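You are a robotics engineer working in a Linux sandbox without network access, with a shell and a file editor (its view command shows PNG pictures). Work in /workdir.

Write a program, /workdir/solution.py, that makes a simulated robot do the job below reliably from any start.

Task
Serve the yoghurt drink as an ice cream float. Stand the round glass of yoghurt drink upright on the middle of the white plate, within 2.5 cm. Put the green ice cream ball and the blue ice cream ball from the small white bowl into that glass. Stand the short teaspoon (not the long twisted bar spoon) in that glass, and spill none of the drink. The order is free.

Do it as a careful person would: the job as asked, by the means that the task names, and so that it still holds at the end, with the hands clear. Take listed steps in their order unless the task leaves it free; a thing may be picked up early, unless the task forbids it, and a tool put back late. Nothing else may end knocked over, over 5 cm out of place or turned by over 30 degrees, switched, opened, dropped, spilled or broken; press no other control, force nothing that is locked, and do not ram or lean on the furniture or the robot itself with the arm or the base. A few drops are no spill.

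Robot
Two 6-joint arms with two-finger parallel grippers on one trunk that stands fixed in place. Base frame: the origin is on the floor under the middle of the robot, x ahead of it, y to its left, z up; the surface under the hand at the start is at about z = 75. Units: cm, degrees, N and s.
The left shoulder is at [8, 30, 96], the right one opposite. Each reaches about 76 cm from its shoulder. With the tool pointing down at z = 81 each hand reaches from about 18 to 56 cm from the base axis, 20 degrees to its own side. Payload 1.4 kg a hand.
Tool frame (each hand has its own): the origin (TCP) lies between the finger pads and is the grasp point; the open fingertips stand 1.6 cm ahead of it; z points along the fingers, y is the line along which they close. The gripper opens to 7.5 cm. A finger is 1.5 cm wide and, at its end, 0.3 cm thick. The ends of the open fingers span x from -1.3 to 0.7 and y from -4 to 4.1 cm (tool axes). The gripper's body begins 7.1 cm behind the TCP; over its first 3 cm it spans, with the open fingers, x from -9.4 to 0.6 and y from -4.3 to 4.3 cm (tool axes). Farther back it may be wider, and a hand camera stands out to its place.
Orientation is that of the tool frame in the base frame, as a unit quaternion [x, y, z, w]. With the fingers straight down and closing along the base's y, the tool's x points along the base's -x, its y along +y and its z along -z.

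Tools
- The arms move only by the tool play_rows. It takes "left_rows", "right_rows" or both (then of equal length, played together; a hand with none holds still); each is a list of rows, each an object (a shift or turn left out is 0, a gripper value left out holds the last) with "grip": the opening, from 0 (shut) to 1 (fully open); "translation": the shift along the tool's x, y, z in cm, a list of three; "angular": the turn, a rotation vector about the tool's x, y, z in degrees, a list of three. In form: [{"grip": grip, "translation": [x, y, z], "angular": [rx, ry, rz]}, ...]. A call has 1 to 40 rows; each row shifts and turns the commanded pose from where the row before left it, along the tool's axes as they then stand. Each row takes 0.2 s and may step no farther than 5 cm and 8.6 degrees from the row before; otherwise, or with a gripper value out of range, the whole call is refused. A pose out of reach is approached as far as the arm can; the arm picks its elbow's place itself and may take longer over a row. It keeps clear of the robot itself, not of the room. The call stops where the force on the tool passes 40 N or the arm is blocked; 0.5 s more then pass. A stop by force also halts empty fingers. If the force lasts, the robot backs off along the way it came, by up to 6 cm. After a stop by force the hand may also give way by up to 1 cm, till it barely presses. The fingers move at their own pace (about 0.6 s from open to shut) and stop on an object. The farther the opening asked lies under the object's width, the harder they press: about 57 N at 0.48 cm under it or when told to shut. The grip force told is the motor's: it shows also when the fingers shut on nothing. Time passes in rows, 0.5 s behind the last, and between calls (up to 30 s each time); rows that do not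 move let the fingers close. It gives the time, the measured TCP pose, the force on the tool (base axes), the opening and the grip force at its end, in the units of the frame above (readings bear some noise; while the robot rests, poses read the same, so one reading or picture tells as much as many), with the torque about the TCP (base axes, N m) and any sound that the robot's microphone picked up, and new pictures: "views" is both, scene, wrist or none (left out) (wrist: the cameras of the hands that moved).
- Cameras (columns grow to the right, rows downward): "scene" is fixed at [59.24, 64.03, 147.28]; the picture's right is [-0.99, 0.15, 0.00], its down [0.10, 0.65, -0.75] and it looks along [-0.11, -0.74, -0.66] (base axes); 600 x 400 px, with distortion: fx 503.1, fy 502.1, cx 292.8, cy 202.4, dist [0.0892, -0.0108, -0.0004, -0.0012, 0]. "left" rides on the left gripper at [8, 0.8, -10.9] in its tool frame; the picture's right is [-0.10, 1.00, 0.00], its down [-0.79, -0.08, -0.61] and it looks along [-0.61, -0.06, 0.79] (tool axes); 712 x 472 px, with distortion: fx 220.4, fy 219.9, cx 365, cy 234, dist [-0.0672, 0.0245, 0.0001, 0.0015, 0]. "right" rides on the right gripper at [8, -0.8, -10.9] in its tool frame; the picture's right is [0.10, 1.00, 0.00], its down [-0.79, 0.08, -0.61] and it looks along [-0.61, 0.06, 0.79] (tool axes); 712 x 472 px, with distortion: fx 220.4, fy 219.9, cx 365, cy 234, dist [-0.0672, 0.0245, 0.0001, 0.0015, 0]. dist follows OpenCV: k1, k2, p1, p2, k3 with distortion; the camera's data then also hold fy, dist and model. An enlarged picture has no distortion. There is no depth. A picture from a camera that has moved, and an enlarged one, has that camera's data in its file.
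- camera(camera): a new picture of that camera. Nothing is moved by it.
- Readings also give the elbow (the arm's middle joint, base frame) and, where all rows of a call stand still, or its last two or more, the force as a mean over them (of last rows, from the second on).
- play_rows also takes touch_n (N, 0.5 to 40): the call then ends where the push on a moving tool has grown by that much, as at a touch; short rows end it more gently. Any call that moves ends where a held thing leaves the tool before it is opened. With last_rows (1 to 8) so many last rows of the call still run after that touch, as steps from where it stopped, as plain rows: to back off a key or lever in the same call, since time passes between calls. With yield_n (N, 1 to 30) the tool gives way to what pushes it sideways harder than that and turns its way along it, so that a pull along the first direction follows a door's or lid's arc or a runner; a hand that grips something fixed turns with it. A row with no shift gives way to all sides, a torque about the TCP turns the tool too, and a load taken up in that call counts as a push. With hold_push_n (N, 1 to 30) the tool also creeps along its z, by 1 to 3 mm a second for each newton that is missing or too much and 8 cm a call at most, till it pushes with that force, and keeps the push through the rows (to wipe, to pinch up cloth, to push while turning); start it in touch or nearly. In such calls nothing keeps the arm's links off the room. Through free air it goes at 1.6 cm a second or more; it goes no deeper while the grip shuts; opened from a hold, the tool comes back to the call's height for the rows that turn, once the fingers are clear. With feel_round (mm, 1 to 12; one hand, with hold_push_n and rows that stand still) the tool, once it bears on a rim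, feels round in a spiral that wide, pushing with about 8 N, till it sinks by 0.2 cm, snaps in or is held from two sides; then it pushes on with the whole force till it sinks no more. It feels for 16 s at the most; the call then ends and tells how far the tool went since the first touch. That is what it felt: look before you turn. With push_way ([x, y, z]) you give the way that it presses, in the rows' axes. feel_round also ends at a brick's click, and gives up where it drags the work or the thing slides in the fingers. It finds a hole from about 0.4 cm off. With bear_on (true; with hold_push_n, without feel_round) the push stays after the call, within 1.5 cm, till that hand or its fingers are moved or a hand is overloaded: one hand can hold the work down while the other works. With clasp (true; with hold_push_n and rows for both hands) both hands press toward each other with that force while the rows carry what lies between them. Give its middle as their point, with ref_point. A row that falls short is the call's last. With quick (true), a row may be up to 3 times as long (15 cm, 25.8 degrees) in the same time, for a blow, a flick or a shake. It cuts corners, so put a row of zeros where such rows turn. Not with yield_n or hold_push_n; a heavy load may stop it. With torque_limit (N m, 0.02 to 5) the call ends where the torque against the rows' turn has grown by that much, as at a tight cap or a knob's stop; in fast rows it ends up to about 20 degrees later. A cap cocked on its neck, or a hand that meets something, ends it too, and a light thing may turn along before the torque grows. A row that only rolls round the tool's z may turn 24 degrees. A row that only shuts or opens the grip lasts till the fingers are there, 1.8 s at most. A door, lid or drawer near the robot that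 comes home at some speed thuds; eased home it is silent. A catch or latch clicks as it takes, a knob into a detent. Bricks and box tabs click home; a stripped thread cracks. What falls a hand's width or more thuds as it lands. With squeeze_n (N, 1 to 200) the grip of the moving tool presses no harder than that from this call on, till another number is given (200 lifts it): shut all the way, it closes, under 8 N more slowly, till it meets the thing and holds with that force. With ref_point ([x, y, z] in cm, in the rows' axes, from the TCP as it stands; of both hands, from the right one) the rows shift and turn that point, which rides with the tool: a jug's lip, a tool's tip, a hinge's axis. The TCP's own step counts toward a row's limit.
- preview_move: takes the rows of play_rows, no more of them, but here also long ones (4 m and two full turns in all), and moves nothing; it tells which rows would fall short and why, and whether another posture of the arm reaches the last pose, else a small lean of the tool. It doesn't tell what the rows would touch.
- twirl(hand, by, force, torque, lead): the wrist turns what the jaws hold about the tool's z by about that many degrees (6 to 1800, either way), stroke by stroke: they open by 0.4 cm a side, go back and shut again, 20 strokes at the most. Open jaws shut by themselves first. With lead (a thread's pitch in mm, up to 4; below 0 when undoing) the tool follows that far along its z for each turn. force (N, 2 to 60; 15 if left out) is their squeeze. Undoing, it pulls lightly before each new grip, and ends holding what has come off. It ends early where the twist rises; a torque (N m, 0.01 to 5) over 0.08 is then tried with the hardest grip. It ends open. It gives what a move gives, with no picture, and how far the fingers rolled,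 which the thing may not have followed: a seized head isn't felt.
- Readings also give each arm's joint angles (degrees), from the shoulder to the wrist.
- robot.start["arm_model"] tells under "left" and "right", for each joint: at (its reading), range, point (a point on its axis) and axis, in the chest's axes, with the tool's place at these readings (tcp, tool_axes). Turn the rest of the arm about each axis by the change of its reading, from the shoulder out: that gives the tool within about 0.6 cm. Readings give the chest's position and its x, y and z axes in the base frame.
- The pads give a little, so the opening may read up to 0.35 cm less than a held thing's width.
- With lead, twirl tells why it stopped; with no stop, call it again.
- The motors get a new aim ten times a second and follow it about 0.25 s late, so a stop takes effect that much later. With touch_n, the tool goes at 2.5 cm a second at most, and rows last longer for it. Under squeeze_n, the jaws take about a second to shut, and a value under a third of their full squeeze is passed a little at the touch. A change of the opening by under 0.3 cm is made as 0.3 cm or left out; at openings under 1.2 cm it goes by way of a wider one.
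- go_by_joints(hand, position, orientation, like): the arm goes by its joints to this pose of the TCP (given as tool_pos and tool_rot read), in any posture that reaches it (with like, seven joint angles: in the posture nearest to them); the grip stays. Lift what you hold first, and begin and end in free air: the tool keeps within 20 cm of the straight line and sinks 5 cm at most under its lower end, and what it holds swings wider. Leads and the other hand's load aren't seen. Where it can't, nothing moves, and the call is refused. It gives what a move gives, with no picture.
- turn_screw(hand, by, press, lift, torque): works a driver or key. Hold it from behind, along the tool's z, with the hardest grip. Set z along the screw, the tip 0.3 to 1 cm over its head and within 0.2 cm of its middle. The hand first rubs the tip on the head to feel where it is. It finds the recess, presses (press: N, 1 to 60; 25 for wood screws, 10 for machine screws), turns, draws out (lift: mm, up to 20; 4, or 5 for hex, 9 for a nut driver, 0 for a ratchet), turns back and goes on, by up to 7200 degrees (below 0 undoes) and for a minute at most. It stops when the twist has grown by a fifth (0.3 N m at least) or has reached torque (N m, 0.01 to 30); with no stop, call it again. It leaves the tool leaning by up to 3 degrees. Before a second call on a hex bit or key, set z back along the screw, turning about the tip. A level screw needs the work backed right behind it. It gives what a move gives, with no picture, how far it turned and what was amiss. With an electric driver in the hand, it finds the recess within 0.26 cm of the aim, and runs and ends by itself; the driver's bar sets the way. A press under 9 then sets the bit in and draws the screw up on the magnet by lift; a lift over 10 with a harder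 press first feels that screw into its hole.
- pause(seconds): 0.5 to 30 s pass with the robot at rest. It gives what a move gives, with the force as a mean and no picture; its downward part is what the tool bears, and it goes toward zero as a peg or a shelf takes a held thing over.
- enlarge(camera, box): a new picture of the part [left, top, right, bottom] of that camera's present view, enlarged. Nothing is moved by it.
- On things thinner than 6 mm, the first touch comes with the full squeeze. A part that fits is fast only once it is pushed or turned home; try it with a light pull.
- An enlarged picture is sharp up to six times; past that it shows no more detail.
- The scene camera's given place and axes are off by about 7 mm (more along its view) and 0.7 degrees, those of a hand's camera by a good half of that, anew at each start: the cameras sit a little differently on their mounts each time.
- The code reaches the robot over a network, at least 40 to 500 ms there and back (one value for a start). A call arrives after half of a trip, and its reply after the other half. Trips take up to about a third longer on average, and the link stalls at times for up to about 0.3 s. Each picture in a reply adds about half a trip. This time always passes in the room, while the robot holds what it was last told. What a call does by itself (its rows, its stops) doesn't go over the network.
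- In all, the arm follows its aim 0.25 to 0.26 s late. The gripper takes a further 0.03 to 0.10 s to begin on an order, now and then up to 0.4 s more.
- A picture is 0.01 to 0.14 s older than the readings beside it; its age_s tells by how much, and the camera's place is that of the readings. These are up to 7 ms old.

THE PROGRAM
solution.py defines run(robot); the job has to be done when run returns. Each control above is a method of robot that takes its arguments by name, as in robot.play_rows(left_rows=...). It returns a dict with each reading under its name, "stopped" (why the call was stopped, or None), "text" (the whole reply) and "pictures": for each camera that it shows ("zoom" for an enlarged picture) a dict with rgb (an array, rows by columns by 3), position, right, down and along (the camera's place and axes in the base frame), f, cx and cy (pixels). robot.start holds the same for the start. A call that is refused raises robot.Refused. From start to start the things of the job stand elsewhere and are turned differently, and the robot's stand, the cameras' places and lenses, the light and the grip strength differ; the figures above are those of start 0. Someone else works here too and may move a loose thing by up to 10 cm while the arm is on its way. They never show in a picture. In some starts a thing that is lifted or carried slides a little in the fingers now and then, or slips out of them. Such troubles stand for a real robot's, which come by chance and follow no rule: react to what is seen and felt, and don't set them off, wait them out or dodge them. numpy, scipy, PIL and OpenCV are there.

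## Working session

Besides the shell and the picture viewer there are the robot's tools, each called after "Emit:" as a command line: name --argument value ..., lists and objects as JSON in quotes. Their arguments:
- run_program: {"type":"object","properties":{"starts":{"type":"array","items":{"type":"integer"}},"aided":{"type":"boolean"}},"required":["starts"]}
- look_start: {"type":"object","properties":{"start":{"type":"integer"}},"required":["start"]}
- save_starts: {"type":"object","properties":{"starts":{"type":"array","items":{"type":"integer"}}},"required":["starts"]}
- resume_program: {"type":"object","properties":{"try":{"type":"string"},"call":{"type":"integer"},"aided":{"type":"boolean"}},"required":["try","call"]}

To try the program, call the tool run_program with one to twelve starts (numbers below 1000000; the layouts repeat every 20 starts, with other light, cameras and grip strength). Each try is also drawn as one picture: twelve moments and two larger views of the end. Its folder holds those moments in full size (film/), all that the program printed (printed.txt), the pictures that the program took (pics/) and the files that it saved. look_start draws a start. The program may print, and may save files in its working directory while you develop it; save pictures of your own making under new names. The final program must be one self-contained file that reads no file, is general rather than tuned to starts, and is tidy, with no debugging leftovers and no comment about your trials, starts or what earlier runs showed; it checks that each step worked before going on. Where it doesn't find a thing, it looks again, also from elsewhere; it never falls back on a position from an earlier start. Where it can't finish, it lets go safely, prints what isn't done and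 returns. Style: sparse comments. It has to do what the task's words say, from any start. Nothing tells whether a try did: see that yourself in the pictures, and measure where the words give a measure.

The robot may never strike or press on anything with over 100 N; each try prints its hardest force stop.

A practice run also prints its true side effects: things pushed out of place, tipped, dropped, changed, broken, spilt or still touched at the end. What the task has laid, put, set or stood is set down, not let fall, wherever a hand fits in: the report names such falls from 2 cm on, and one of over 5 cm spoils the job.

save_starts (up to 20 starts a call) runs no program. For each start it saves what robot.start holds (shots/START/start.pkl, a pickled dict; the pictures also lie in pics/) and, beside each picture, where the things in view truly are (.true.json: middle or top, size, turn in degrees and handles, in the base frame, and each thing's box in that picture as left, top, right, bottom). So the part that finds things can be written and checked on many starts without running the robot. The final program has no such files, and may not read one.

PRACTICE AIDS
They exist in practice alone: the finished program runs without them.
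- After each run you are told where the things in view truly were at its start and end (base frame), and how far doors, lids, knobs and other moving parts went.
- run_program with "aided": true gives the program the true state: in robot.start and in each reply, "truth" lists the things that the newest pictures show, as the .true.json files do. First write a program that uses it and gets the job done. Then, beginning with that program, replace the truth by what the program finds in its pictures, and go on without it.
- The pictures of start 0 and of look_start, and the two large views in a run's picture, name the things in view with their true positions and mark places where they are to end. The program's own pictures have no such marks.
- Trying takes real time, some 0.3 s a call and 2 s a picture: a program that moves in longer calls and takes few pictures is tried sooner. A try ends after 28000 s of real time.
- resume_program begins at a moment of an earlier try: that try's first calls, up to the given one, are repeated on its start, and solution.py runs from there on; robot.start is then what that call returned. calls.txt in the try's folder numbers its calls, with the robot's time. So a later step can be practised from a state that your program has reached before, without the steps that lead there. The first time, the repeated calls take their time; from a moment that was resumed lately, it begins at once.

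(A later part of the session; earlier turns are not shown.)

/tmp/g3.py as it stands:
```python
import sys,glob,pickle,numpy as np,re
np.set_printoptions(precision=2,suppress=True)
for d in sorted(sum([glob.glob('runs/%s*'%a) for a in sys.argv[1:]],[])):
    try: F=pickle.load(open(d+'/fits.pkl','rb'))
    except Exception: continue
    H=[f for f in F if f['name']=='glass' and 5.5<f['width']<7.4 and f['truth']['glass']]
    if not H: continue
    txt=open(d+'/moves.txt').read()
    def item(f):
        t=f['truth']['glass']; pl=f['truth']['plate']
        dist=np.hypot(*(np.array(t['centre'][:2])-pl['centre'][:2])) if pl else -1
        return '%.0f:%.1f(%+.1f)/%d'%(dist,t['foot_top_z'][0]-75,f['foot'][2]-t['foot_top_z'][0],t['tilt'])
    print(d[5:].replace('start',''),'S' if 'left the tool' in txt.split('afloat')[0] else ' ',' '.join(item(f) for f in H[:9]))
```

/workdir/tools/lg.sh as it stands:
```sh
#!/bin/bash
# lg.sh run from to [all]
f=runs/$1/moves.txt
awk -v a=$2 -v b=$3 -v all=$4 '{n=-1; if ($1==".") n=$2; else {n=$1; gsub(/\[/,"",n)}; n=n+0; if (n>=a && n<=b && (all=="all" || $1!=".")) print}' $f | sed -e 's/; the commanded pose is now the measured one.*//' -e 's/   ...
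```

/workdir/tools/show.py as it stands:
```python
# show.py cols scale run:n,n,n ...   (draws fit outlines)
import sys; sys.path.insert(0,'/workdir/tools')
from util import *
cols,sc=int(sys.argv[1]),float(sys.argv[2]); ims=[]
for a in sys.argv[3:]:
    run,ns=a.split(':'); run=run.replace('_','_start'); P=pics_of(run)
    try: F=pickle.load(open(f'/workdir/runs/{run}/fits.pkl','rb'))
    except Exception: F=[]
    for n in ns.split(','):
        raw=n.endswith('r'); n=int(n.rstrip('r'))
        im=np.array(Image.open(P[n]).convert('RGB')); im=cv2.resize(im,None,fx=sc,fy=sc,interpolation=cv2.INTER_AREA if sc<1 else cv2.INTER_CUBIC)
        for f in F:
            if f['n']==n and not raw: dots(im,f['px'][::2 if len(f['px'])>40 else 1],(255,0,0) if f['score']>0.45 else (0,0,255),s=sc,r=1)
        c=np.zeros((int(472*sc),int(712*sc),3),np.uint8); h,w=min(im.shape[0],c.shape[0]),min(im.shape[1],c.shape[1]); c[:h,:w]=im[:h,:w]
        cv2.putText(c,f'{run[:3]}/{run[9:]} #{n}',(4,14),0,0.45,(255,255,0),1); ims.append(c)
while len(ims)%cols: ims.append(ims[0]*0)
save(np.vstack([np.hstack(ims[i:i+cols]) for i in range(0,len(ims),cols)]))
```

Emit:
run_program --starts '[182,155,159,140,141,121,123,127,112,115]' --aided true

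```text
start 182: the program ran to its end; ended at 1218 s after 424 calls; force stops 0; side effects: small spoon was dropped, not set down; picture: runs/062_start182/film.png
truly, at the start (base frame, cm): round glass middle [70.2, -5.9, 79.6], turned -90.0 degrees; side plate middle [26.8, -4.8, 76.0], turned -89.0 degrees; green ice cream ball middle [33.0, -26.0, 76.7], turned -90.0 degrees; blue ice cream ball middle [35.0, -22.0, 76.7], turned -90.0 degrees; teaspoon middle [42.2, 17.7, 75.7], turned 167.0 degrees; glass top [70.2, -5.9, 75.4], turned -90.0 degrees; mug middle [42.0, 34.5, 79.7], turned 110.0 degrees; tall glass middle [44.0, 45.0, 82.5], turned -90.0 degrees; small bowl middle [34.0, -24.0, 77.3], turned -90.0 degrees; paper straw middle [42.2, 53.1, 85.8], turned -84.0 degrees; paper straw middle [43.5, 53.5, 85.8], turned -50.0 degrees; paper straw middle [44.2, 54.1, 85.8], turned -37.0 degrees; paper straw middle [44.7, 54.9, 85.8], turned -26.0 degrees; paper straw middle [39.5, 58.0, 85.8], turned 145.0 degrees; paper straw middle [45.0, 55.7, 85.8], turned -14.0 degrees; paper straw middle [40.2, 58.6, 85.8], turned 134.0 degrees
truly, at the end (base frame, cm): round glass middle [31.5, -5.0, 80.2], turned -27.0 degrees; side plate middle [29.6, -4.6, 76.0], turned -82.0 degrees; green ice cream ball middle [33.9, -5.5, 78.6], turned -109.0 degrees; blue ice cream ball middle [30.2, -6.4, 78.6], turned -3.0 degrees; teaspoon middle [18.0, -6.1, 75.7], turned 111.0 degrees; glass top [31.5, -5.0, 76.0], turned -27.0 degrees; paper straw middle [39.5, 58.0, 85.8], turned 145.0 degrees; paper straw middle [40.2, 58.6, 85.8], turned 134.0 degrees; paper straw middle [42.2, 53.1, 85.8], turned -84.0 degrees; paper straw middle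 [43.5, 53.5, 85.8], turned -50.0 degrees; paper straw middle [44.2, 54.1, 85.8], turned -37.0 degrees; paper straw middle [44.7, 54.9, 85.8], turned -26.0 degrees; paper straw middle [44.2, 58.2, 85.8], turned 48.0 degrees; pint glass middle [41.9, 56.1, 82.5], turned -90.0 degrees; tall glass middle [44.0, 45.0, 82.5], turned -90.0 degrees; bar spoon middle [38.0, -50.0, 75.4], turned -90.0 degrees
truly, parts that move: syrup pump slides from 0 (shut) to 13 (open) mm: -0 at the start, -0 to -0 on the way, -0 at the end; cold key of the frother slides from 0 (shut) to 2 (open) mm: -0 at the start, -0 to -0 on the way, -0 at the end; window handle turns from 0 (shut) to 90 (open) degrees: 0 at the start, 0 to 0 on the way, 0 at the end; kitchen scale tare button slides from 0 (shut) to 2 (open) mm: -0 at the start, -0 to -0 on the way, -0 at the end
the glass is not there yet: the right arm halted: stopped in row 4 (right hand): the held thing left the tool; the commanded pose is now the measured one
the teaspoon is not there yet: the left arm halted: stopped in row 1 (left hand): the held thing left the tool; the commanded pose is now the measured one
trying again: the teaspoon is out of reach
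trying again: the teaspoon is out of reach
trying again: the teaspoon is out of reach
trying again: the teaspoon is out of reach
trying again: the teaspoon is out of reach
the teaspoon is not there yet: the left arm halted: stopped in row 4 (left hand): the held thing left the tool; the commanded pose is now the measured one
trying again: the teaspoon is out of reach
not done: the teaspoon is not seen in the glass
[424 1218s] spent {'play_rows': (273, 1702), 'camera': (145, 372), 'pause': (3, 15), 'enlarge': (3, 7)} 2754

start 155: the program ran to its end; ended at 773 s after 311 calls; force stops 0; side effects: none; picture: runs/062_start155/film.png
truly, at the start (base frame, cm): round glass middle [70.2, 4.1, 79.6], turned -90.0 degrees; side plate middle [37.6, 4.3, 76.0], turned 179.0 degrees; green ice cream ball middle [33.0, -16.0, 76.7], turned -90.0 degrees; blue ice cream ball middle [35.0, -12.0, 76.7], turned -90.0 degrees; teaspoon middle [29.4, 31.4, 75.7], turned 9.0 degrees; glass top [70.2, 4.1, 75.4], turned -90.0 degrees; small bowl middle [34.0, -14.0, 77.3], turned -90.0 degrees; mug middle [42.0, 44.5, 79.7], turned 110.0 degrees; bar spoon middle [38.0, -40.0, 75.4], turned -90.0 degrees
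truly, at the end (base frame, cm): round glass middle [37.8, 4.2, 80.2], turned -107.0 degrees; side plate middle [37.6, 4.3, 76.0], turned 179.0 degrees; green ice cream ball middle [39.9, 5.2, 78.6], turned -116.0 degrees; blue ice cream ball middle [36.4, 6.2, 78.6], turned -91.0 degrees; teaspoon middle [38.2, 3.5, 82.0], turned 133.0 degrees; paper straw middle [42.2, 63.1, 85.8], turned -84.0 degrees; paper straw middle [39.5, 68.0, 85.8], turned 145.0 degrees; paper straw middle [43.5, 63.5, 85.8], turned -50.0 degrees; paper straw middle [44.2, 64.1, 85.8], turned -37.0 degrees; tall glass middle [44.0, 55.0, 82.5], turned -90.0 degrees; paper straw middle [44.7, 64.9, 85.8], turned -26.0 degrees; paper straw middle [45.0, 65.7, 85.8], turned -14.0 degrees; mug middle [42.1, 44.5, 79.7], turned 109.0 degrees; bar spoon middle [38.0, -40.0, 75.4], turned -90.0 degrees; paper straw middle [44.8, 67.1, 85.8], turned 15.0 degrees; pint glass middle [41.9, 66.1, 82.5], turned -90.0 degrees
truly, parts that move: window handle turns from 0 (shut) to 90 (open) degrees: 0 at the start, 0 to 0 on the way, 0 at the end
trying again: the teaspoon is not where it was
trying again: the left arm halted: it fell short
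trying again: the right arm halted: it fell short
the right arm halted: it fell short
[311 773s] spent {'play_rows': (223, 1321), 'camera': (84, 139), 'pause': (3, 10), 'enlarge': (1, 2)} 1798

start 159: the program ran to its end; ended at 415 s after 235 calls; force stops 0; side effects: none; picture: runs/062_start159/film.png
truly, at the start (base frame, cm): round glass middle [70.2, -5.9, 79.6], turned -90.0 degrees; side plate middle [25.7, -0.1, 76.0], turned -87.0 degrees; green ice cream ball middle [33.0, -26.0, 76.7], turned -90.0 degrees; blue ice cream ball middle [35.0, -22.0, 76.7], turned -90.0 degrees; teaspoon middle [46.3, 7.4, 75.7], turned -173.0 degrees; glass top [70.2, -5.9, 75.4], turned -90.0 degrees; mug middle [42.0, 34.5, 79.7], turned 110.0 degrees; small bowl middle [34.0, -24.0, 77.3], turned -90.0 degrees; tall glass middle [44.0, 45.0, 82.5], turned -90.0 degrees; paper straw middle [42.3, 53.1, 85.8], turned -84.0 degrees; paper straw middle [43.5, 53.5, 85.8], turned -50.0 degrees; paper straw middle [44.3, 54.1, 85.8], turned -37.0 degrees; paper straw middle [44.7, 54.8, 85.8], turned -26.0 degrees; paper straw middle [39.5, 58.0, 85.8], turned 145.0 degrees; paper straw middle [45.0, 55.7, 85.8], turned -14.0 degrees; paper straw middle [40.2, 58.6, 85.8], turned 134.0 degrees
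truly, at the end (base frame, cm): round glass middle [25.7, 0.0, 80.2], turned -32.0 degrees; side plate middle [25.7, -0.1, 76.0], turned -87.0 degrees; blue ice cream ball middle [25.6, -1.7, 78.6], turned -97.0 degrees; teaspoon middle [26.0, -0.8, 82.0], turned 101.0 degrees; paper straw middle [39.5, 58.0, 85.8], turned 145.0 degrees; paper straw middle [40.2, 58.6, 85.8], turned 134.0 degrees; paper straw middle [42.3, 53.1, 85.8], turned -84.0 degrees; paper straw middle [43.5, 53.5, 85.8], turned -50.0 degrees; paper straw middle [44.3, 54.1, 85.8], turned -37.0 degrees; paper straw middle [44.7, 54.8, 85.8], turned -26.0 degrees; paper straw middle [44.2, 58.2, 85.8], turned 48.0 degrees; paper straw middle [45.0, 55.7, 85.8], turned -14.0 degrees; paper straw middle [44.8, 57.1, 85.8], turned 15.0 degrees; pint glass middle [42.0, 56.1, 82.5], turned -90.0 degrees; tall glass middle [44.0, 45.0, 82.5], turned -90.0 degrees; bar spoon middle [38.0, -50.0, 75.4], turned -90.0 degrees
truly, parts that move: window handle turns from 0 (shut) to 90 (open) degrees: 0 at the start, 0 to 0 on the way, 0 at the end; syrup pump slides from 0 (shut) to 13 (open) mm: -0 at the start, -0 to -0 on the way, -0 at the end
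the glass is not there yet: the right arm halted: stopped in row 5 (right hand): the held thing left the tool; the commanded pose is now the measured one
[235 415s] spent {'play_rows': (179, 851), 'camera': (54, 75), 'pause': (1, 32), 'enlarge': (1, 2)} 1054

start 140: the program ran to its end; ended at 363 s after 208 calls; force stops 0; side effects: none; picture: runs/062_start140/film.png
truly, at the start (base frame, cm): round glass middle [70.2, -5.9, 79.6], turned -90.0 degrees; side plate middle [34.6, 2.8, 76.0], turned 99.0 degrees; green ice cream ball middle [33.0, -26.0, 76.7], turned -90.0 degrees; blue ice cream ball middle [35.0, -22.0, 76.7], turned -90.0 degrees; teaspoon middle [36.2, 20.2, 75.7], turned 24.0 degrees; glass top [70.2, -5.9, 75.4], turned -90.0 degrees; mug middle [42.0, 34.5, 79.7], turned 110.0 degrees; tall glass middle [44.0, 45.0, 82.5], turned -90.0 degrees; small bowl middle [34.0, -24.0, 77.3], turned -90.0 degrees; paper straw middle [42.2, 53.1, 85.8], turned -84.0 degrees; paper straw middle [43.5, 53.5, 85.8], turned -50.0 degrees; paper straw middle [44.2, 54.1, 85.8], turned -37.0 degrees; paper straw middle [44.7, 54.9, 85.8], turned -26.0 degrees; paper straw middle [39.5, 58.0, 85.8], turned 145.0 degrees; paper straw middle [45.0, 55.7, 85.8], turned -14.0 degrees; paper straw middle [40.2, 58.6, 85.8], turned 134.0 degrees
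truly, at the end (base frame, cm): round glass middle [33.8, 2.7, 80.2], turned -60.0 degrees; side plate middle [34.6, 2.8, 76.0], turned 99.0 degrees; green ice cream ball middle [33.0, 0.4, 78.6], turned -115.0 degrees; blue ice cream ball middle [35.5, 1.3, 78.6], turned 63.0 degrees; teaspoon middle [34.3, 2.1, 82.0], turned 129.0 degrees; pint glass middle [41.9, 56.1, 82.5], turned -90.0 degrees; tall glass middle [44.0, 45.0, 82.5], turned -90.0 degrees; bar spoon middle [38.0, -50.0, 75.4], turned -90.0 degrees; mug middle [42.0, 34.5, 79.7], turned 110.0 degrees; milk carton middle [58.5, 55.0, 86.6], turned -78.0 degrees; small bowl middle [33.9, -24.0, 77.3], turned -90.0 degrees; window handle middle [9.6, -79.9, 128.7], turned to 0.0 degrees (shut 0.0, open 90.0); kitchen scale middle [47.5, 69.5, 75.9], turned -90.0 degrees
truly, parts that move: syrup pump slides from 0 (shut) to 13 (open) mm: -0 at the start, -0 to -0 on the way, -0 at the end; cold key of the frother slides from 0 (shut) to 2 (open) mm: -0 at the start, -0 to -0 on the way, -0 at the end; kitchen scale tare button slides from 0 (shut) to 2 (open) mm: -0 at the start, -0 to -0 on the way, -0 at the end; hot key of the frother slides from 0 (shut) to 2 (open) mm: -0 at the start, -0 to -0 on the way, -0 at the end; window handle turns from 0 (shut) to 90 (open) degrees: 0 at the start, 0 to 0 on the way, 0 at the end
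[208 363s] spent {'play_rows': (166, 658), 'camera': (41, 65), 'enlarge': (1, 3)} 804

start 141: the program ran to its end; ended at 465 s after 284 calls; force stops 0; side effects: none; picture: runs/062_start141/film.png
truly, at the start (base frame, cm): round glass middle [70.2, -10.9, 79.6], turned -90.0 degrees; side plate middle [39.3, -7.4, 76.0], turned 88.0 degrees; green ice cream ball middle [33.0, -31.0, 76.7], turned -90.0 degrees; blue ice cream ball middle [35.0, -27.0, 76.7], turned -90.0 degrees; teaspoon middle [40.9, 9.7, 75.7], turned -74.0 degrees; mug middle [42.0, 29.5, 79.7], turned 110.0 degrees; small bowl middle [34.0, -29.0, 77.3], turned -90.0 degrees; paper straw middle [42.3, 48.1, 85.8], turned -84.0 degrees; tall glass middle [44.0, 40.0, 82.5], turned -90.0 degrees; paper straw middle [43.5, 48.5, 85.8], turned -50.0 degrees; paper straw middle [44.3, 49.1, 85.8], turned -37.0 degrees; paper straw middle [44.7, 49.8, 85.8], turned -26.0 degrees; paper straw middle [39.5, 53.0, 85.8], turned 145.0 degrees; paper straw middle [45.0, 50.7, 85.8], turned -14.0 degrees; paper straw middle [40.2, 53.6, 85.8], turned 134.0 degrees; paper straw middle [44.8, 52.1, 85.8], turned 15.0 degrees
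truly, at the end (base frame, cm): round glass middle [39.2, -7.6, 80.2], turned -75.0 degrees; side plate middle [39.3, -7.4, 76.0], turned 88.0 degrees; green ice cream ball middle [38.2, -9.6, 78.6], turned -131.0 degrees; blue ice cream ball middle [41.6, -7.7, 78.6], turned 123.0 degrees; teaspoon middle [39.7, -8.2, 82.0], turned 124.0 degrees; paper straw middle [39.5, 53.0, 85.8], turned 145.0 degrees; paper straw middle [40.2, 53.6, 85.8], turned 134.0 degrees; paper straw middle [42.3, 48.1, 85.8], turned -84.0 degrees; paper straw middle [43.5, 48.5, 85.8], turned -50.0 degrees; paper straw middle [44.3, 49.1, 85.8], turned -37.0 degrees; paper straw middle [44.7, 49.8, 85.8], turned -26.0 degrees; paper straw middle [45.0, 50.7, 85.8], turned -14.0 degrees; pint glass middle [42.0, 51.1, 82.5], turned -90.0 degrees; bar spoon middle [38.0, -55.0, 75.4], turned -90.0 degrees; tall glass middle [44.0, 40.0, 82.5], turned -90.0 degrees; lid middle [58.5, 50.0, 98.1], turned -78.0 degrees
truly, parts that move: kitchen scale tare button slides from 0 (shut) to 2 (open) mm: -0 at the start, -0 to -0 on the way, -0 at the end; syrup pump slides from 0 (shut) to 13 (open) mm: -0 at the start, -0 to -0 on the way, -0 at the end; cold key of the frother slides from 0 (shut) to 2 (open) mm: -0 at the start, -0 to -0 on the way, -0 at the end; window handle turns from 0 (shut) to 90 (open) degrees: 0 at the start, 0 to 0 on the way, 0 at the end
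the teaspoon is not there yet: the left arm halted: stopped in row 5 (left hand): the held thing left the tool; the commanded pose is now the measured one
the teaspoon is not there yet: the right arm halted: stopped in row 5 (right hand): the held thing left the tool; the commanded pose is now the measured one
[284 465s] spent {'play_rows': (220, 934), 'camera': (58, 70), 'pause': (2, 6), 'enlarge': (4, 10)} 1128

start 121: the program ran to its end; ended at 636 s after 283 calls; force stops 0; side effects: none; picture: runs/062_start121/film.png
truly, at the start (base frame, cm): round glass middle [70.2, -10.9, 79.6], turned -90.0 degrees; side plate middle [39.3, -7.4, 76.0], turned 88.0 degrees; green ice cream ball middle [33.0, -31.0, 76.7], turned -90.0 degrees; blue ice cream ball middle [35.0, -27.0, 76.7], turned -90.0 degrees; teaspoon middle [40.9, 9.7, 75.7], turned -74.0 degrees; glass top [70.2, -10.9, 75.4], turned -90.0 degrees; mug middle [42.0, 29.5, 79.7], turned 110.0 degrees; paper straw middle [42.3, 48.1, 85.8], turned -84.0 degrees; tall glass middle [44.0, 40.0, 82.5], turned -90.0 degrees; paper straw middle [43.5, 48.5, 85.8], turned -50.0 degrees; small bowl middle [34.0, -29.0, 77.3], turned -90.0 degrees; paper straw middle [44.3, 49.1, 85.8], turned -37.0 degrees; paper straw middle [44.7, 49.8, 85.8], turned -26.0 degrees; paper straw middle [39.5, 53.0, 85.8], turned 145.0 degrees; paper straw middle [45.0, 50.7, 85.8], turned -14.0 degrees; paper straw middle [40.2, 53.6, 85.8], turned 134.0 degrees
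truly, at the end (base frame, cm): round glass middle [39.0, -7.5, 80.2], turned -75.0 degrees; side plate middle [39.3, -7.4, 76.0], turned 88.0 degrees; green ice cream ball middle [39.6, -9.9, 78.6], turned -112.0 degrees; teaspoon middle [39.4, -8.4, 81.8], turned 108.0 degrees; paper straw middle [39.5, 53.0, 85.8], turned 145.0 degrees; paper straw middle [40.2, 53.6, 85.8], turned 134.0 degrees; paper straw middle [42.3, 48.1, 85.8], turned -84.0 degrees; paper straw middle [43.5, 48.5, 85.8], turned -50.0 degrees; paper straw middle [44.2, 53.2, 85.8], turned 48.0 degrees; paper straw middle [44.3, 49.1, 85.8], turned -37.0 degrees; paper straw middle [44.7, 49.8, 85.8], turned -26.0 degrees; paper straw middle [45.0, 50.7, 85.8], turned -14.0 degrees; pint glass middle [42.0, 51.1, 82.5], turned -90.0 degrees; bar spoon middle [38.0, -55.0, 75.4], turned -90.0 degrees; tall glass middle [44.0, 40.0, 82.5], turned -90.0 degrees; lid middle [58.5, 50.0, 98.1], turned -78.0 degrees
truly, parts that move: kitchen scale tare button slides from 0 (shut) to 2 (open) mm: -0 at the start, -0 to -0 on the way, -0 at the end; window handle turns from 0 (shut) to 90 (open) degrees: 0 at the start, 0 to 0 on the way, 0 at the end; syrup pump slides from 0 (shut) to 13 (open) mm: -0 at the start, -0 to -0 on the way, -0 at the end; cold key of the frother slides from 0 (shut) to 2 (open) mm: -0 at the start, -0 to -0 on the way, -0 at the end
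the glass is not there yet: the right arm halted: stopped in row 5 (right hand): the held thing left the tool; the commanded pose is now the measured one
the teaspoon is not there yet: the left arm halted: stopped in row 7 (left hand): the held thing left the tool; the commanded pose is now the measured one
[283 636s] spent {'play_rows': (206, 1063), 'camera': (71, 182), 'pause': (2, 7), 'enlarge': (4, 12)} 1462

start 123: the program ran to its end; ended at 386 s after 209 calls; force stops 0; side effects: none; picture: runs/062_start123/film.png
truly, at the start (base frame, cm): round glass middle [75.2, -5.9, 79.6], turned -90.0 degrees; side plate middle [37.0, -3.1, 76.0], turned -155.0 degrees; green ice cream ball middle [38.0, -26.0, 76.7], turned -90.0 degrees; blue ice cream ball middle [40.0, -22.0, 76.7], turned -90.0 degrees; teaspoon middle [33.9, 23.6, 75.7], turned -167.0 degrees; glass top [75.2, -5.9, 75.4], turned -90.0 degrees; mug middle [47.0, 34.5, 79.7], turned 110.0 degrees; small bowl middle [39.0, -24.0, 77.3], turned -90.0 degrees; tall glass middle [49.0, 45.0, 82.5], turned -90.0 degrees; paper straw middle [47.2, 53.1, 85.8], turned -84.0 degrees; paper straw middle [48.5, 53.5, 85.8], turned -50.0 degrees; paper straw middle [49.2, 54.1, 85.8], turned -37.0 degrees; paper straw middle [44.5, 58.0, 85.8], turned 145.0 degrees; paper straw middle [49.7, 54.9, 85.8], turned -26.0 degrees; paper straw middle [45.2, 58.6, 85.8], turned 134.0 degrees; paper straw middle [50.0, 55.7, 85.8], turned -14.0 degrees
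truly, at the end (base frame, cm): round glass middle [37.2, -3.2, 80.2], turned -75.0 degrees; side plate middle [37.0, -3.1, 76.0], turned -155.0 degrees; green ice cream ball middle [37.2, -5.2, 78.6], turned -143.0 degrees; blue ice cream ball middle [39.6, -3.6, 78.6], turned 176.0 degrees; teaspoon middle [37.7, -3.9, 82.0], turned 128.0 degrees; pint glass middle [46.9, 56.1, 82.5], turned -90.0 degrees; bar spoon middle [43.0, -50.0, 75.4], turned -90.0 degrees; tall glass middle [49.0, 45.0, 82.5], turned -90.0 degrees; mug middle [47.0, 34.5, 79.7], turned 110.0 degrees; small bowl middle [39.0, -24.0, 77.3], turned -90.0 degrees; kitchen scale middle [52.5, 69.5, 75.9], turned -90.0 degrees; milk carton middle [63.5, 55.0, 86.6], turned -78.0 degrees
truly, parts that move: cold key of the frother slides from 0 (shut) to 2 (open) mm: -0 at the start, -0 to -0 on the way, -0 at the end; hot key of the frother slides from 0 (shut) to 2 (open) mm: -0 at the start, -0 to -0 on the way, -0 at the end; window handle turns from 0 (shut) to 90 (open) degrees: 0 at the start, 0 to 0 on the way, 0 at the end
trying again: the teaspoon is not where it was
[209 386s] spent {'play_rows': (163, 699), 'camera': (45, 73), 'enlarge': (1, 2)} 880

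start 127: the program ran to its end; ended at 393 s after 252 calls; force stops 0; side effects: none; picture: runs/062_start127/film.png
truly, at the start (base frame, cm): round glass middle [75.2, -5.9, 79.6], turned -90.0 degrees; side plate middle [41.7, -7.0, 76.0], turned 13.0 degrees; green ice cream ball middle [38.0, -26.0, 76.7], turned -90.0 degrees; blue ice cream ball middle [40.0, -22.0, 76.7], turned -90.0 degrees; teaspoon middle [43.7, 13.6, 75.7], turned -61.0 degrees; small bowl middle [39.0, -24.0, 77.3], turned -90.0 degrees; mug middle [47.0, 34.5, 79.7], turned 110.0 degrees; tall glass middle [49.0, 45.0, 82.5], turned -90.0 degrees; paper straw middle [47.3, 53.1, 85.8], turned -84.0 degrees; paper straw middle [48.5, 53.5, 85.8], turned -50.0 degrees; paper straw middle [49.3, 54.1, 85.8], turned -37.0 degrees; paper straw middle [44.5, 58.0, 85.8], turned 145.0 degrees; paper straw middle [49.7, 54.8, 85.8], turned -26.0 degrees; paper straw middle [45.2, 58.6, 85.8], turned 134.0 degrees; paper straw middle [50.0, 55.7, 85.8], turned -14.0 degrees; paper straw middle [49.8, 57.1, 85.8], turned 15.0 degrees
truly, at the end (base frame, cm): round glass middle [41.8, -6.6, 80.2], turned -76.0 degrees; side plate middle [41.7, -7.0, 76.0], turned 13.0 degrees; green ice cream ball middle [43.8, -8.1, 78.6], turned -125.0 degrees; blue ice cream ball middle [41.4, -8.9, 78.6], turned -68.0 degrees; teaspoon middle [42.3, -7.2, 82.0], turned 128.0 degrees; glass top [41.8, -6.6, 76.0], turned -76.0 degrees; paper straw middle [44.5, 58.0, 85.8], turned 145.0 degrees; paper straw middle [45.2, 58.6, 85.8], turned 134.0 degrees; paper straw middle [47.3, 53.1, 85.8], turned -84.0 degrees; paper straw middle [48.5, 53.5, 85.8], turned -50.0 degrees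; paper straw middle [49.3, 54.1, 85.8], turned -37.0 degrees; paper straw middle [49.7, 54.8, 85.8], turned -26.0 degrees; paper straw middle [50.0, 55.7, 85.8], turned -14.0 degrees; pint glass middle [47.0, 56.1, 82.5], turned -90.0 degrees; tall glass middle [49.0, 45.0, 82.5], turned -90.0 degrees; bar spoon middle [43.0, -50.0, 75.4], turned -90.0 degrees
truly, parts that move: syrup pump slides from 0 (shut) to 13 (open) mm: -0 at the start, -0 to -0 on the way, -0 at the end; window handle turns from 0 (shut) to 90 (open) degrees: 0 at the start, 0 to 0 on the way, 0 at the end
trying again: the teaspoon is not where it was
[252 393s] spent {'play_rows': (202, 852), 'camera': (49, 67), 'enlarge': (1, 4)} 1017

start 112: the program ran to its end; ended at 546 s after 264 calls; force stops 0; side effects: glass tipped; spilled 116 ml or g; glass was dropped, not set down; something was spilt; round glass was let fall 8 cm into its place; picture: runs/062_start112/film.png
truly, at the start (base frame, cm): round glass middle [70.2, 4.1, 79.6], turned -90.0 degrees; side plate middle [26.4, 7.6, 76.0], turned -98.0 degrees; green ice cream ball middle [33.0, -16.0, 76.7], turned -90.0 degrees; blue ice cream ball middle [35.0, -12.0, 76.7], turned -90.0 degrees; teaspoon middle [33.2, 24.2, 75.7], turned -142.0 degrees; glass top [70.2, 4.1, 75.4], turned -90.0 degrees; bar spoon middle [38.0, -40.0, 75.4], turned -90.0 degrees; small bowl middle [34.0, -14.0, 77.3], turned -90.0 degrees; crumpled foil lid middle [67.1, -21.1, 75.4], turned -88.0 degrees; sealed ice cream pouch middle [72.2, -35.0, 76.3]; coaster middle [65.5, -50.5, 75.3], turned -70.0 degrees; squeezed yoghurt bottle middle [78.2, -18.8, 76.9], turned 170.0 degrees; mug middle [42.0, 44.5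, 79.7], turned 110.0 degrees
truly, at the end (base frame, cm): round glass middle [70.6, -4.0, 78.9], turned -137.0 degrees; side plate middle [26.4, 7.6, 76.0], turned -98.0 degrees; green ice cream ball middle [33.0, -16.0, 76.7], turned -90.0 degrees; blue ice cream ball middle [35.0, -12.0, 76.7], turned -90.0 degrees; teaspoon middle [33.2, 24.2, 75.7], turned -142.0 degrees; glass top [67.4, -1.3, 79.5], turned -137.0 degrees; mug middle [42.0, 44.5, 79.7], turned 110.0 degrees; bar spoon middle [38.0, -40.0, 75.4], turned -90.0 degrees; window handle middle [9.6, -69.9, 128.7], turned to 0.0 degrees (shut 0.0, open 90.0); opened yoghurt bottle middle [56.5, 35.0, 79.9], turned 80.0 degrees
truly, parts that move: window handle turns from 0 (shut) to 90 (open) degrees: 0 at the start, 0 to 0 on the way, 0 at the end; syrup pump slides from 0 (shut) to 13 (open) mm: -0 at the start, -0 to -0 on the way, -0 at the end; cold key of the frother slides from 0 (shut) to 2 (open) mm: -0 at the start, -0 to -0 on the way, -0 at the end; hot key of the frother slides from 0 (shut) to 2 (open) mm: -0 at the start, -0 to -0 on the way, -0 at the end
the glass is not there yet: the left hand lost its load
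trying again: the glass was not found
trying again: the glass was not found
trying again: the glass was not found
trying again: the glass was not found
trying again: the glass was not found
not done: the glass is not seen on the middle of the plate
not done: the green ball is not seen in the glass
not done: the blue ball is not seen in the glass
not done: the teaspoon is not seen in the glass
[264 546s] spent {'play_rows': (150, 1430), 'camera': (114, 233)} 1746

start 115: the program ran to its end; ended at 644 s after 304 calls; force stops 0; side effects: none; picture: runs/062_start115/film.png
truly, at the start (base frame, cm): round glass middle [70.2, 4.1, 79.6], turned -90.0 degrees; side plate middle [37.6, 4.3, 76.0], turned 179.0 degrees; green ice cream ball middle [33.0, -16.0, 76.7], turned -90.0 degrees; blue ice cream ball middle [35.0, -12.0, 76.7], turned -90.0 degrees; teaspoon middle [29.4, 31.4, 75.7], turned 9.0 degrees; glass top [70.2, 4.1, 75.4], turned -90.0 degrees; bar spoon middle [38.0, -40.0, 75.4], turned -90.0 degrees; small bowl middle [34.0, -14.0, 77.3], turned -90.0 degrees; crumpled foil lid middle [67.1, -21.1, 75.4], turned -88.0 degrees; sealed ice cream pouch middle [72.2, -35.0, 76.3]; coaster middle [65.5, -50.5, 75.3], turned -70.0 degrees; squeezed yoghurt bottle middle [78.2, -18.8, 76.9], turned 170.0 degrees; mug middle [42.0, 44.5, 79.7], turned 110.0 degrees; coaster middle [77.5, -50.5, 75.3], turned -90.0 degrees
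truly, at the end (base frame, cm): round glass middle [37.7, 4.1, 80.2], turned -105.0 degrees; side plate middle [37.6, 4.3, 76.0], turned 179.0 degrees; green ice cream ball middle [40.2, 3.9, 78.6], turned -120.0 degrees; teaspoon middle [38.2, 3.4, 82.0], turned 137.0 degrees; paper straw middle [42.2, 63.1, 85.8], turned -84.0 degrees; paper straw middle [39.5, 68.0, 85.8], turned 145.0 degrees; paper straw middle [43.5, 63.5, 85.8], turned -50.0 degrees; paper straw middle [40.2, 68.6, 85.8], turned 134.0 degrees; paper straw middle [44.2, 64.1, 85.8], turned -37.0 degrees; tall glass middle [44.0, 55.0, 82.5], turned -90.0 degrees; paper straw middle [44.7, 64.9, 85.8], turned -26.0 degrees; mug middle [42.0, 44.5, 79.7], turned 110.0 degrees; paper straw middle [45.0, 65.7, 85.8], turned -14.0 degrees; bar spoon middle [38.0, -40.0, 75.4], turned -90.0 degrees; paper straw middle [44.8, 67.1, 85.8], turned 15.0 degrees; paper straw middle [44.2, 68.2, 85.8], turned 48.0 degrees
truly, parts that move: window handle turns from 0 (shut) to 90 (open) degrees: 0 at the start, 0 to 0 on the way, 0 at the end
the teaspoon is not there yet: the left arm halted: stopped in row 16 (left hand): the held thing left the tool; the commanded pose is now the measured one
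the teaspoon is not there yet: the left arm halted: stopped in row 11 (left hand): the held thing left the tool; the commanded pose is now the measured one
[304 644s] spent {'play_rows': (234, 1170), 'camera': (64, 111), 'pause': (2, 6), 'enlarge': (4, 12)} 1447
```

```bash
cd /workdir; W=200 tools/lg.sh 062_start112 8 45 all; python3 /tmp/g3.py 062
```

```text
[8 21s] fit plate [26.39 6.73 75.46] tilt [0.7 0.5] score 0.75 d=[-0.01 -0.87 0.46] tcp [23.83 10.83 91.5 ]
 . 9 l n=14 p=[60.32 7.31 90.88] lag=[-0.39 -0.1 0.25] [ 0.2 0.4 -0.5] F=[-0.5, 0.2, 0.8] w=7.5 0.0 
[10 26s] fit glass [69.84 4.16 76.11] tilt [2.7 2.1] score 0.77 d=[-0.36 0.06 1.11] tcp [60.38 7.17 90.9 ]
 . 11 l n=4 p=[64.65 6.31 87.48] lag=[-0.23 -0.16 0.49] [-0.1 -0.3 0.1] F=[-6.4, 1.7, 1.0] w=7.5 0.1 
[12 29s] fit glass [69.93 3.99 76.15] tilt [2.7 2. ] score 0.75 d=[-0.27 -0.11 1.15] tcp [64.68 6.27 87.47]
 . 13 l n=4 p=[67.75 5.09 85.9 ] lag=[ 0.06 -0.09 0.69] [-0.3 -0.7 -0. ] F=[-10.3, 2.8, 2.5] w=7.5 0.3 
[14 32s] fit glass [69.82 3.88 76.27] tilt [2.5 2. ] score 0.69 d=[-0.38 -0.22 1.27] tcp [67.78 5.03 85.94]
 . 15 l n=6 p=[69.92 3.73 84.91] lag=[ 0.16 -0.23 1.16] [-0.9 -1.2 -0.3] F=[-7.4, 3.6, 1.4] w=7.5 0.0 
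[16 35s] fit glass [69.92 3.47 76.27] tilt [2.4 1.8] score 0.73 d=[-0.38 -0.53 1.27] tcp [69.96 3.68 84.93]
 . 17 l n=3 p=[69.96 3.56 84.29] lag=[ 0.2 -0.14 0.99] [-0.9 -0.9 -0.3] F=[-9.6, 4.0, 2.3] w=7.5 0.2 
 . 18 l n=6 p=[69.98 3.54 84.33] lag=[ 0.22 -0.16 1.03] [-0.8 -1. -0.1] F=[-4.6, 2.4, 1.2] w=7.04 35.0 
[19 40s] fit glass [69.97 3.54 76.26] tilt [2.3 1.8] score 0.7 d=[-0.43 -0.56 1.26] tcp [70.02 3.48 84.33]
[20 40s] fit glass [69.97 3.54 76.26] tilt [2.4 2. ] score 0.72 d=[-0.43 -0.56 1.26] tcp [70.02 3.48 84.33]
[20 40s] held [ 7.13 -0.13 3.78] [-0.88 0.02 -0.47]
 . 21 l n=5 p=[69.47 3.75 84.49] lag=[ 0.17 -0.14 -0.81] [-0.3 -0.2 0. ] F=[9.2, -3.6, -3.4] w=7.02 34.5 
 . 22 l n=4 p=[68.87 4.11 84.61] lag=[-0.48 0.23 -2.53] [ 1. 2.5 -0. ] F=[7.2, -2.8, -3.1] w=7.02 33.7 
 . 23 l n=4 p=[68.89 4.02 84.93] lag=[-1.11 0.52 -3.93] [2. 5. 0.1] F=[12.9, -6.2, -4.6] w=7.02 34.1 
 . 24 l n=4 p=[69.31 3.8 85.73] lag=[-1.32 0.59 -4.53] [2.4 5.8 0.2] F=[-2.0, 1.6, -3.9] w=7.02 33.9 
 . 25 l n=2 p=[69.61 3.68 86.43] lag=[-1.23 0.53 -4.44] [2.4 5.6 0.3] F=[-1.6, 0.2, -6.6] w=7.02 33.4 
 . 26 l n=8 p=[61.96 3.68 89.7 ] lag=[-0.23 -0.07 -1.07] [0.3 1.5 0.3] F=[3.7, -1.1, -1.4] w=6.44 0.1 
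[26 53s] trouble the left hand lost its load
 . 27 l n=4 p=[61.93 3.65 89.7 ] lag=[-0.26 -0.1 -1.07] [ 0.2 1.4 -0.1] F=[2.8, -0.5, -2.3] w=7.5 0.0 
 . 28 l n=9 p=[54.95 7.07 90.53] lag=[-0.02 0.1 0.39] [-0.3 -0.4 -0.1] F=[-11.5, 6.2, -2.5] w=7.5 0.1 
[29 58s] fit glass [64.73 0.91 76.3 ] tilt [3.4 3.7] score 0.24 d=[-5.87 4.91 3.6 ] tcp [54.96 7.03 90.56]
[29 58s] fit glass [74.83 13.79 75.48] tilt [-1.1 0.7] score 0.4 d=[ 4.23 17.79 2.78] tcp [54.96 7.03 90.56]
 . 30 l n=11 p=[ 31.27 18.14 102.44] lag=[ 0.25 -0.08 -0.18] [-0.2 -0.4 0.1] F=[3.3, -1.9, 2.7] w=7.5 0.1 
 . 31 l n=15 p=[ 23.85 51.25 102.47] lag=[ 0.08 0.08 -0.15] [ 0. 0.1 -0.1] F=[0.8, 1.0, -0.6] w=7.5 0.1 
[32 67s] guess glass False 0.39 [23.6 12.6] d=[-47. 16.6]
[32 67s] guess glass False 0.39 [ 65.2 -36. ] d=[ -5.4 -32. ]
 . 33 l n=10 p=[ 33.51 30.1 102.4 ] lag=[-0.14 0.11 -0.22] [-0.4 0.1 0.6] F=[-5.2, 0.7, -4.2] w=7.5 0.1 
[34 71s] guess glass False 0.39 [25.8 27.6] d=[-44.8 31.6]
[34 71s] guess glass False 0.37 [ 65.4 -36. ] d=[ -5.2 -32. ]
[35 71s] guess glass True 0.9 [42.9 42.8] d=[-27.7 46.8]
[35 71s] guess glass True 0.41 [ 68.7 -30.4] d=[ -1.9 -26.4]
 . 36 l n=7 p=[ 28.6 14.13 102.57] lag=[-0.05 0. -0.05] [-0.3 0. 0.5] F=[0.1, 0.4, 0.6] w=7.5 0.0 
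[37 74s] guess glass False 0.41 [23.6 12.6] d=[-47. 16.6]
[37 74s] guess glass False 0.39 [ 65.2 -36. ] d=[ -5.4 -32. ]
[38 74s] guess glass True 0.73 [76.8 39.2] d=[ 6.2 43.2]
[38 74s] guess glass True 0.67 [42.6 41.9] d=[-28. 45.9]
 . 39 l n=6 p=[ 17.82 5.01 102.66] lag=[0.14 0.08 0.04] [-0.2 0. 0.4] F=[2.9, -5.5, 4.3] w=7.5 0.0 
[40 78s] guess glass False 0.4 [23.6 12.6] d=[-47. 16.6]
[40 78s] guess glass False 0.38 [ 65.2 -36. ] d=[ -5.4 -32. ]
[41 78s] guess glass True 0.39 [64.2 10.7] d=[-6.4 14.7]
[41 78s] guess glass True 0.35 [ 64.5 -10.6] d=[-6.1 -6.6]
 . 42 l n=23 p=[ 23.74 51.32 102.46] lag=[-0.03 0.15 -0.16] [ 0.2 0.2 -0.2] F=[2.5, 2.5, 2.0] w=7.5 0.1 
 . 43 r n=10 p=[ 33.5 -30.1 102.41] lag=[-0.15 -0.08 -0.21] [0.5 0.1 0.1] F=[1.3, -0.5, 0.4] w=7.5 0.2 
[44 87s] guess glass False 0.46 [23.6 12.6] d=[-47. 16.6]
[44 87s] guess glass False 0.4 [ 65.2 -36. ] d=[ -5.4 -32. ]
[45 87s] guess glass True 0.65 [ 63.6 -35.2] d=[ -7. -31.2]
[45 87s] guess glass True 0.43 [73.2 35.6] d=[ 2.6 39.6]
062_112   44:0.0(+1.3)/0 44:0.0(+1.3)/0
062_115   33:0.0(+1.0)/0 33:0.0(+1.0)/0 25:2.5(+1.4)/2 17:2.3(+1.3)/3 8:3.3(+1.1)/2 1:2.7(+1.2)/3
062_121 S 31:0.0(-0.6)/0 31:0.0(-0.6)/0 30:0.0(-0.5)/0 30:0.0(-0.5)/0 20:2.7(-0.3)/2 14:3.5(-0.4)/2 7:3.4(-0.3)/3 1:3.7(-0.4)/3
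062_123   39:0.0(+0.6)/0 39:0.0(+0.5)/0 39:0.0(+0.6)/0 29:2.4(+1.0)/3 19:2.3(+0.9)/3 9:3.2(+0.9)/5 0:2.6(+0.9)/5
062_127   34:0.0(+1.0)/1 34:0.0(+1.0)/1 25:2.3(+1.4)/2 17:1.9(+1.3)/4 8:3.2(+1.2)/3 1:2.6(+1.3)/3
062_140   37:0.0(-0.8)/0 37:0.0(-0.8)/0 28:2.6(-0.6)/3 19:2.4(-0.6)/2 9:3.8(-0.6)/3 0:4.1(-0.6)/4
062_141   31:0.0(-0.7)/0 31:0.0(-0.7)/0 24:2.7(-0.4)/3 16:2.0(-0.5)/3 8:4.1(-0.5)/3 1:3.4(-0.6)/2
062_155   33:0.0(+1.0)/0 33:0.0(+1.0)/0 25:2.5(+1.4)/3 17:2.1(+1.3)/3 8:3.1(+1.2)/1 1:2.5(+1.3)/2
062_159 S 45:0.0(+0.2)/0 45:0.0(+0.2)/0 36:2.6(+0.5)/2 35:0.0(+0.2)/1 35:0.0(+0.1)/1 26:1.8(+0.4)/3 18:1.9(+0.5)/4 9:2.7(+0.3)/5 1:2.9(+0.4)/5
062_182 S 43:0.0(+0.4)/0 43:0.0(+0.4)/0 42:0.0(+0.3)/0 42:0.0(+0.3)/0 34:2.8(+0.6)/1 25:2.6(+0.3)/1 17:2.7(+0.1)/1 9:4.4(+0.0)/1 1:2.3(+0.4)/5
```

```bash
cd /workdir; grep -n "trouble\|TRUE spoon\|spoon plan\|place (\|place None" runs/062_start182/moves.txt | cut -c1-210 | head -60
```

```text
30:[24 43s] trouble the right arm halted: stopped in row 4 (right hand): the held thing left the tool; the commanded pose is now the measured one
248:[183 370s] spoon plan left (-1, 0, 1, 0, False)
249:[183 370s] place (array([42.99, 16.83, 75.  ]), array([0.74, 0.67, 0.  ]))
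284:[217 428s] spoon plan left (-3.9, 25, 1, 0, True)
285:[217 428s] place None
302:[231 453s]    TRUE spoon [24.5, 3.5, 92.6] yaw 133.0 tilt 76 [85.5, 99.7]
308:[234 458s]    TRUE spoon [26.9, -3.2, 93.6] yaw 133.0 tilt 77 [86.5, 100.7]
310:[236 464s] trouble the left arm halted: stopped in row 1 (left hand): the held thing left the tool; the commanded pose is now the measured one
334:[250 487s] trouble the teaspoon is out of reach
393:[290 682s] trouble the teaspoon is out of reach
398:[294 694s] trouble the teaspoon is out of reach
403:[298 706s] trouble the teaspoon is out of reach
473:[350 945s] trouble the teaspoon is out of reach
546:[403 1173s] spoon plan left (-3.9, 12, 1, 11, False)
547:[403 1173s] place (array([31.34, 11.92, 75.  ]), array([-0.83, -0.56,  0.  ]))
564:[418 1197s] trouble the left arm halted: stopped in row 4 (left hand): the held thing left the tool; the commanded pose is now the measured one
569:[422 1209s] trouble the teaspoon is out of reach
```

```bash
cd /workdir; ls runs/062_start112/pics | grep png | head -16 | tr '\n' ' '; ls runs/062_start112/film; python3 tools/show.py 2 1.0 062_112:20,29,32 ; grep -n -A3 "lost its load\|left the tool" runs/040_start112/printed.txt; sed -n 24,30p runs/062_start112/calls.txt
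```

```text
000_left.png 000_right.png 000_scene.png 007_scene.png 011_left.png 014_left.png 016_left.png 019_left.png 021_left.png 025_left.png 026_left.png 038_left.png 042_scene.png 044_scene.png 045_left.png 047_scene.png 00_0s.png
01_45s.png
02_100s.png
03_143s.png
04_200s.png
05_299s.png
06_319s.png
07_383s.png
08_403s.png
09_468s.png
10_494s.png
11_546s.png
1:the glass is not there yet: the left arm halted: stopped in row 6 (left hand): the held thing left the tool; the commanded pose is now the measured one
2:the teaspoon is not there yet: the left arm halted: stopped in row 11 (left hand): the held thing left the tool; the commanded pose is now the measured one
3-trying again: the left hand met something
4-trying again: the left hand met something
5-trying again: the teaspoon is not where it was
24 49.4 s play_rows
25 50.6 s play_rows
26 53.1 s play_rows
27 55.0 s play_rows
28 57.8 s play_rows
29 58.1 s camera
30 63.3 s play_rows
```

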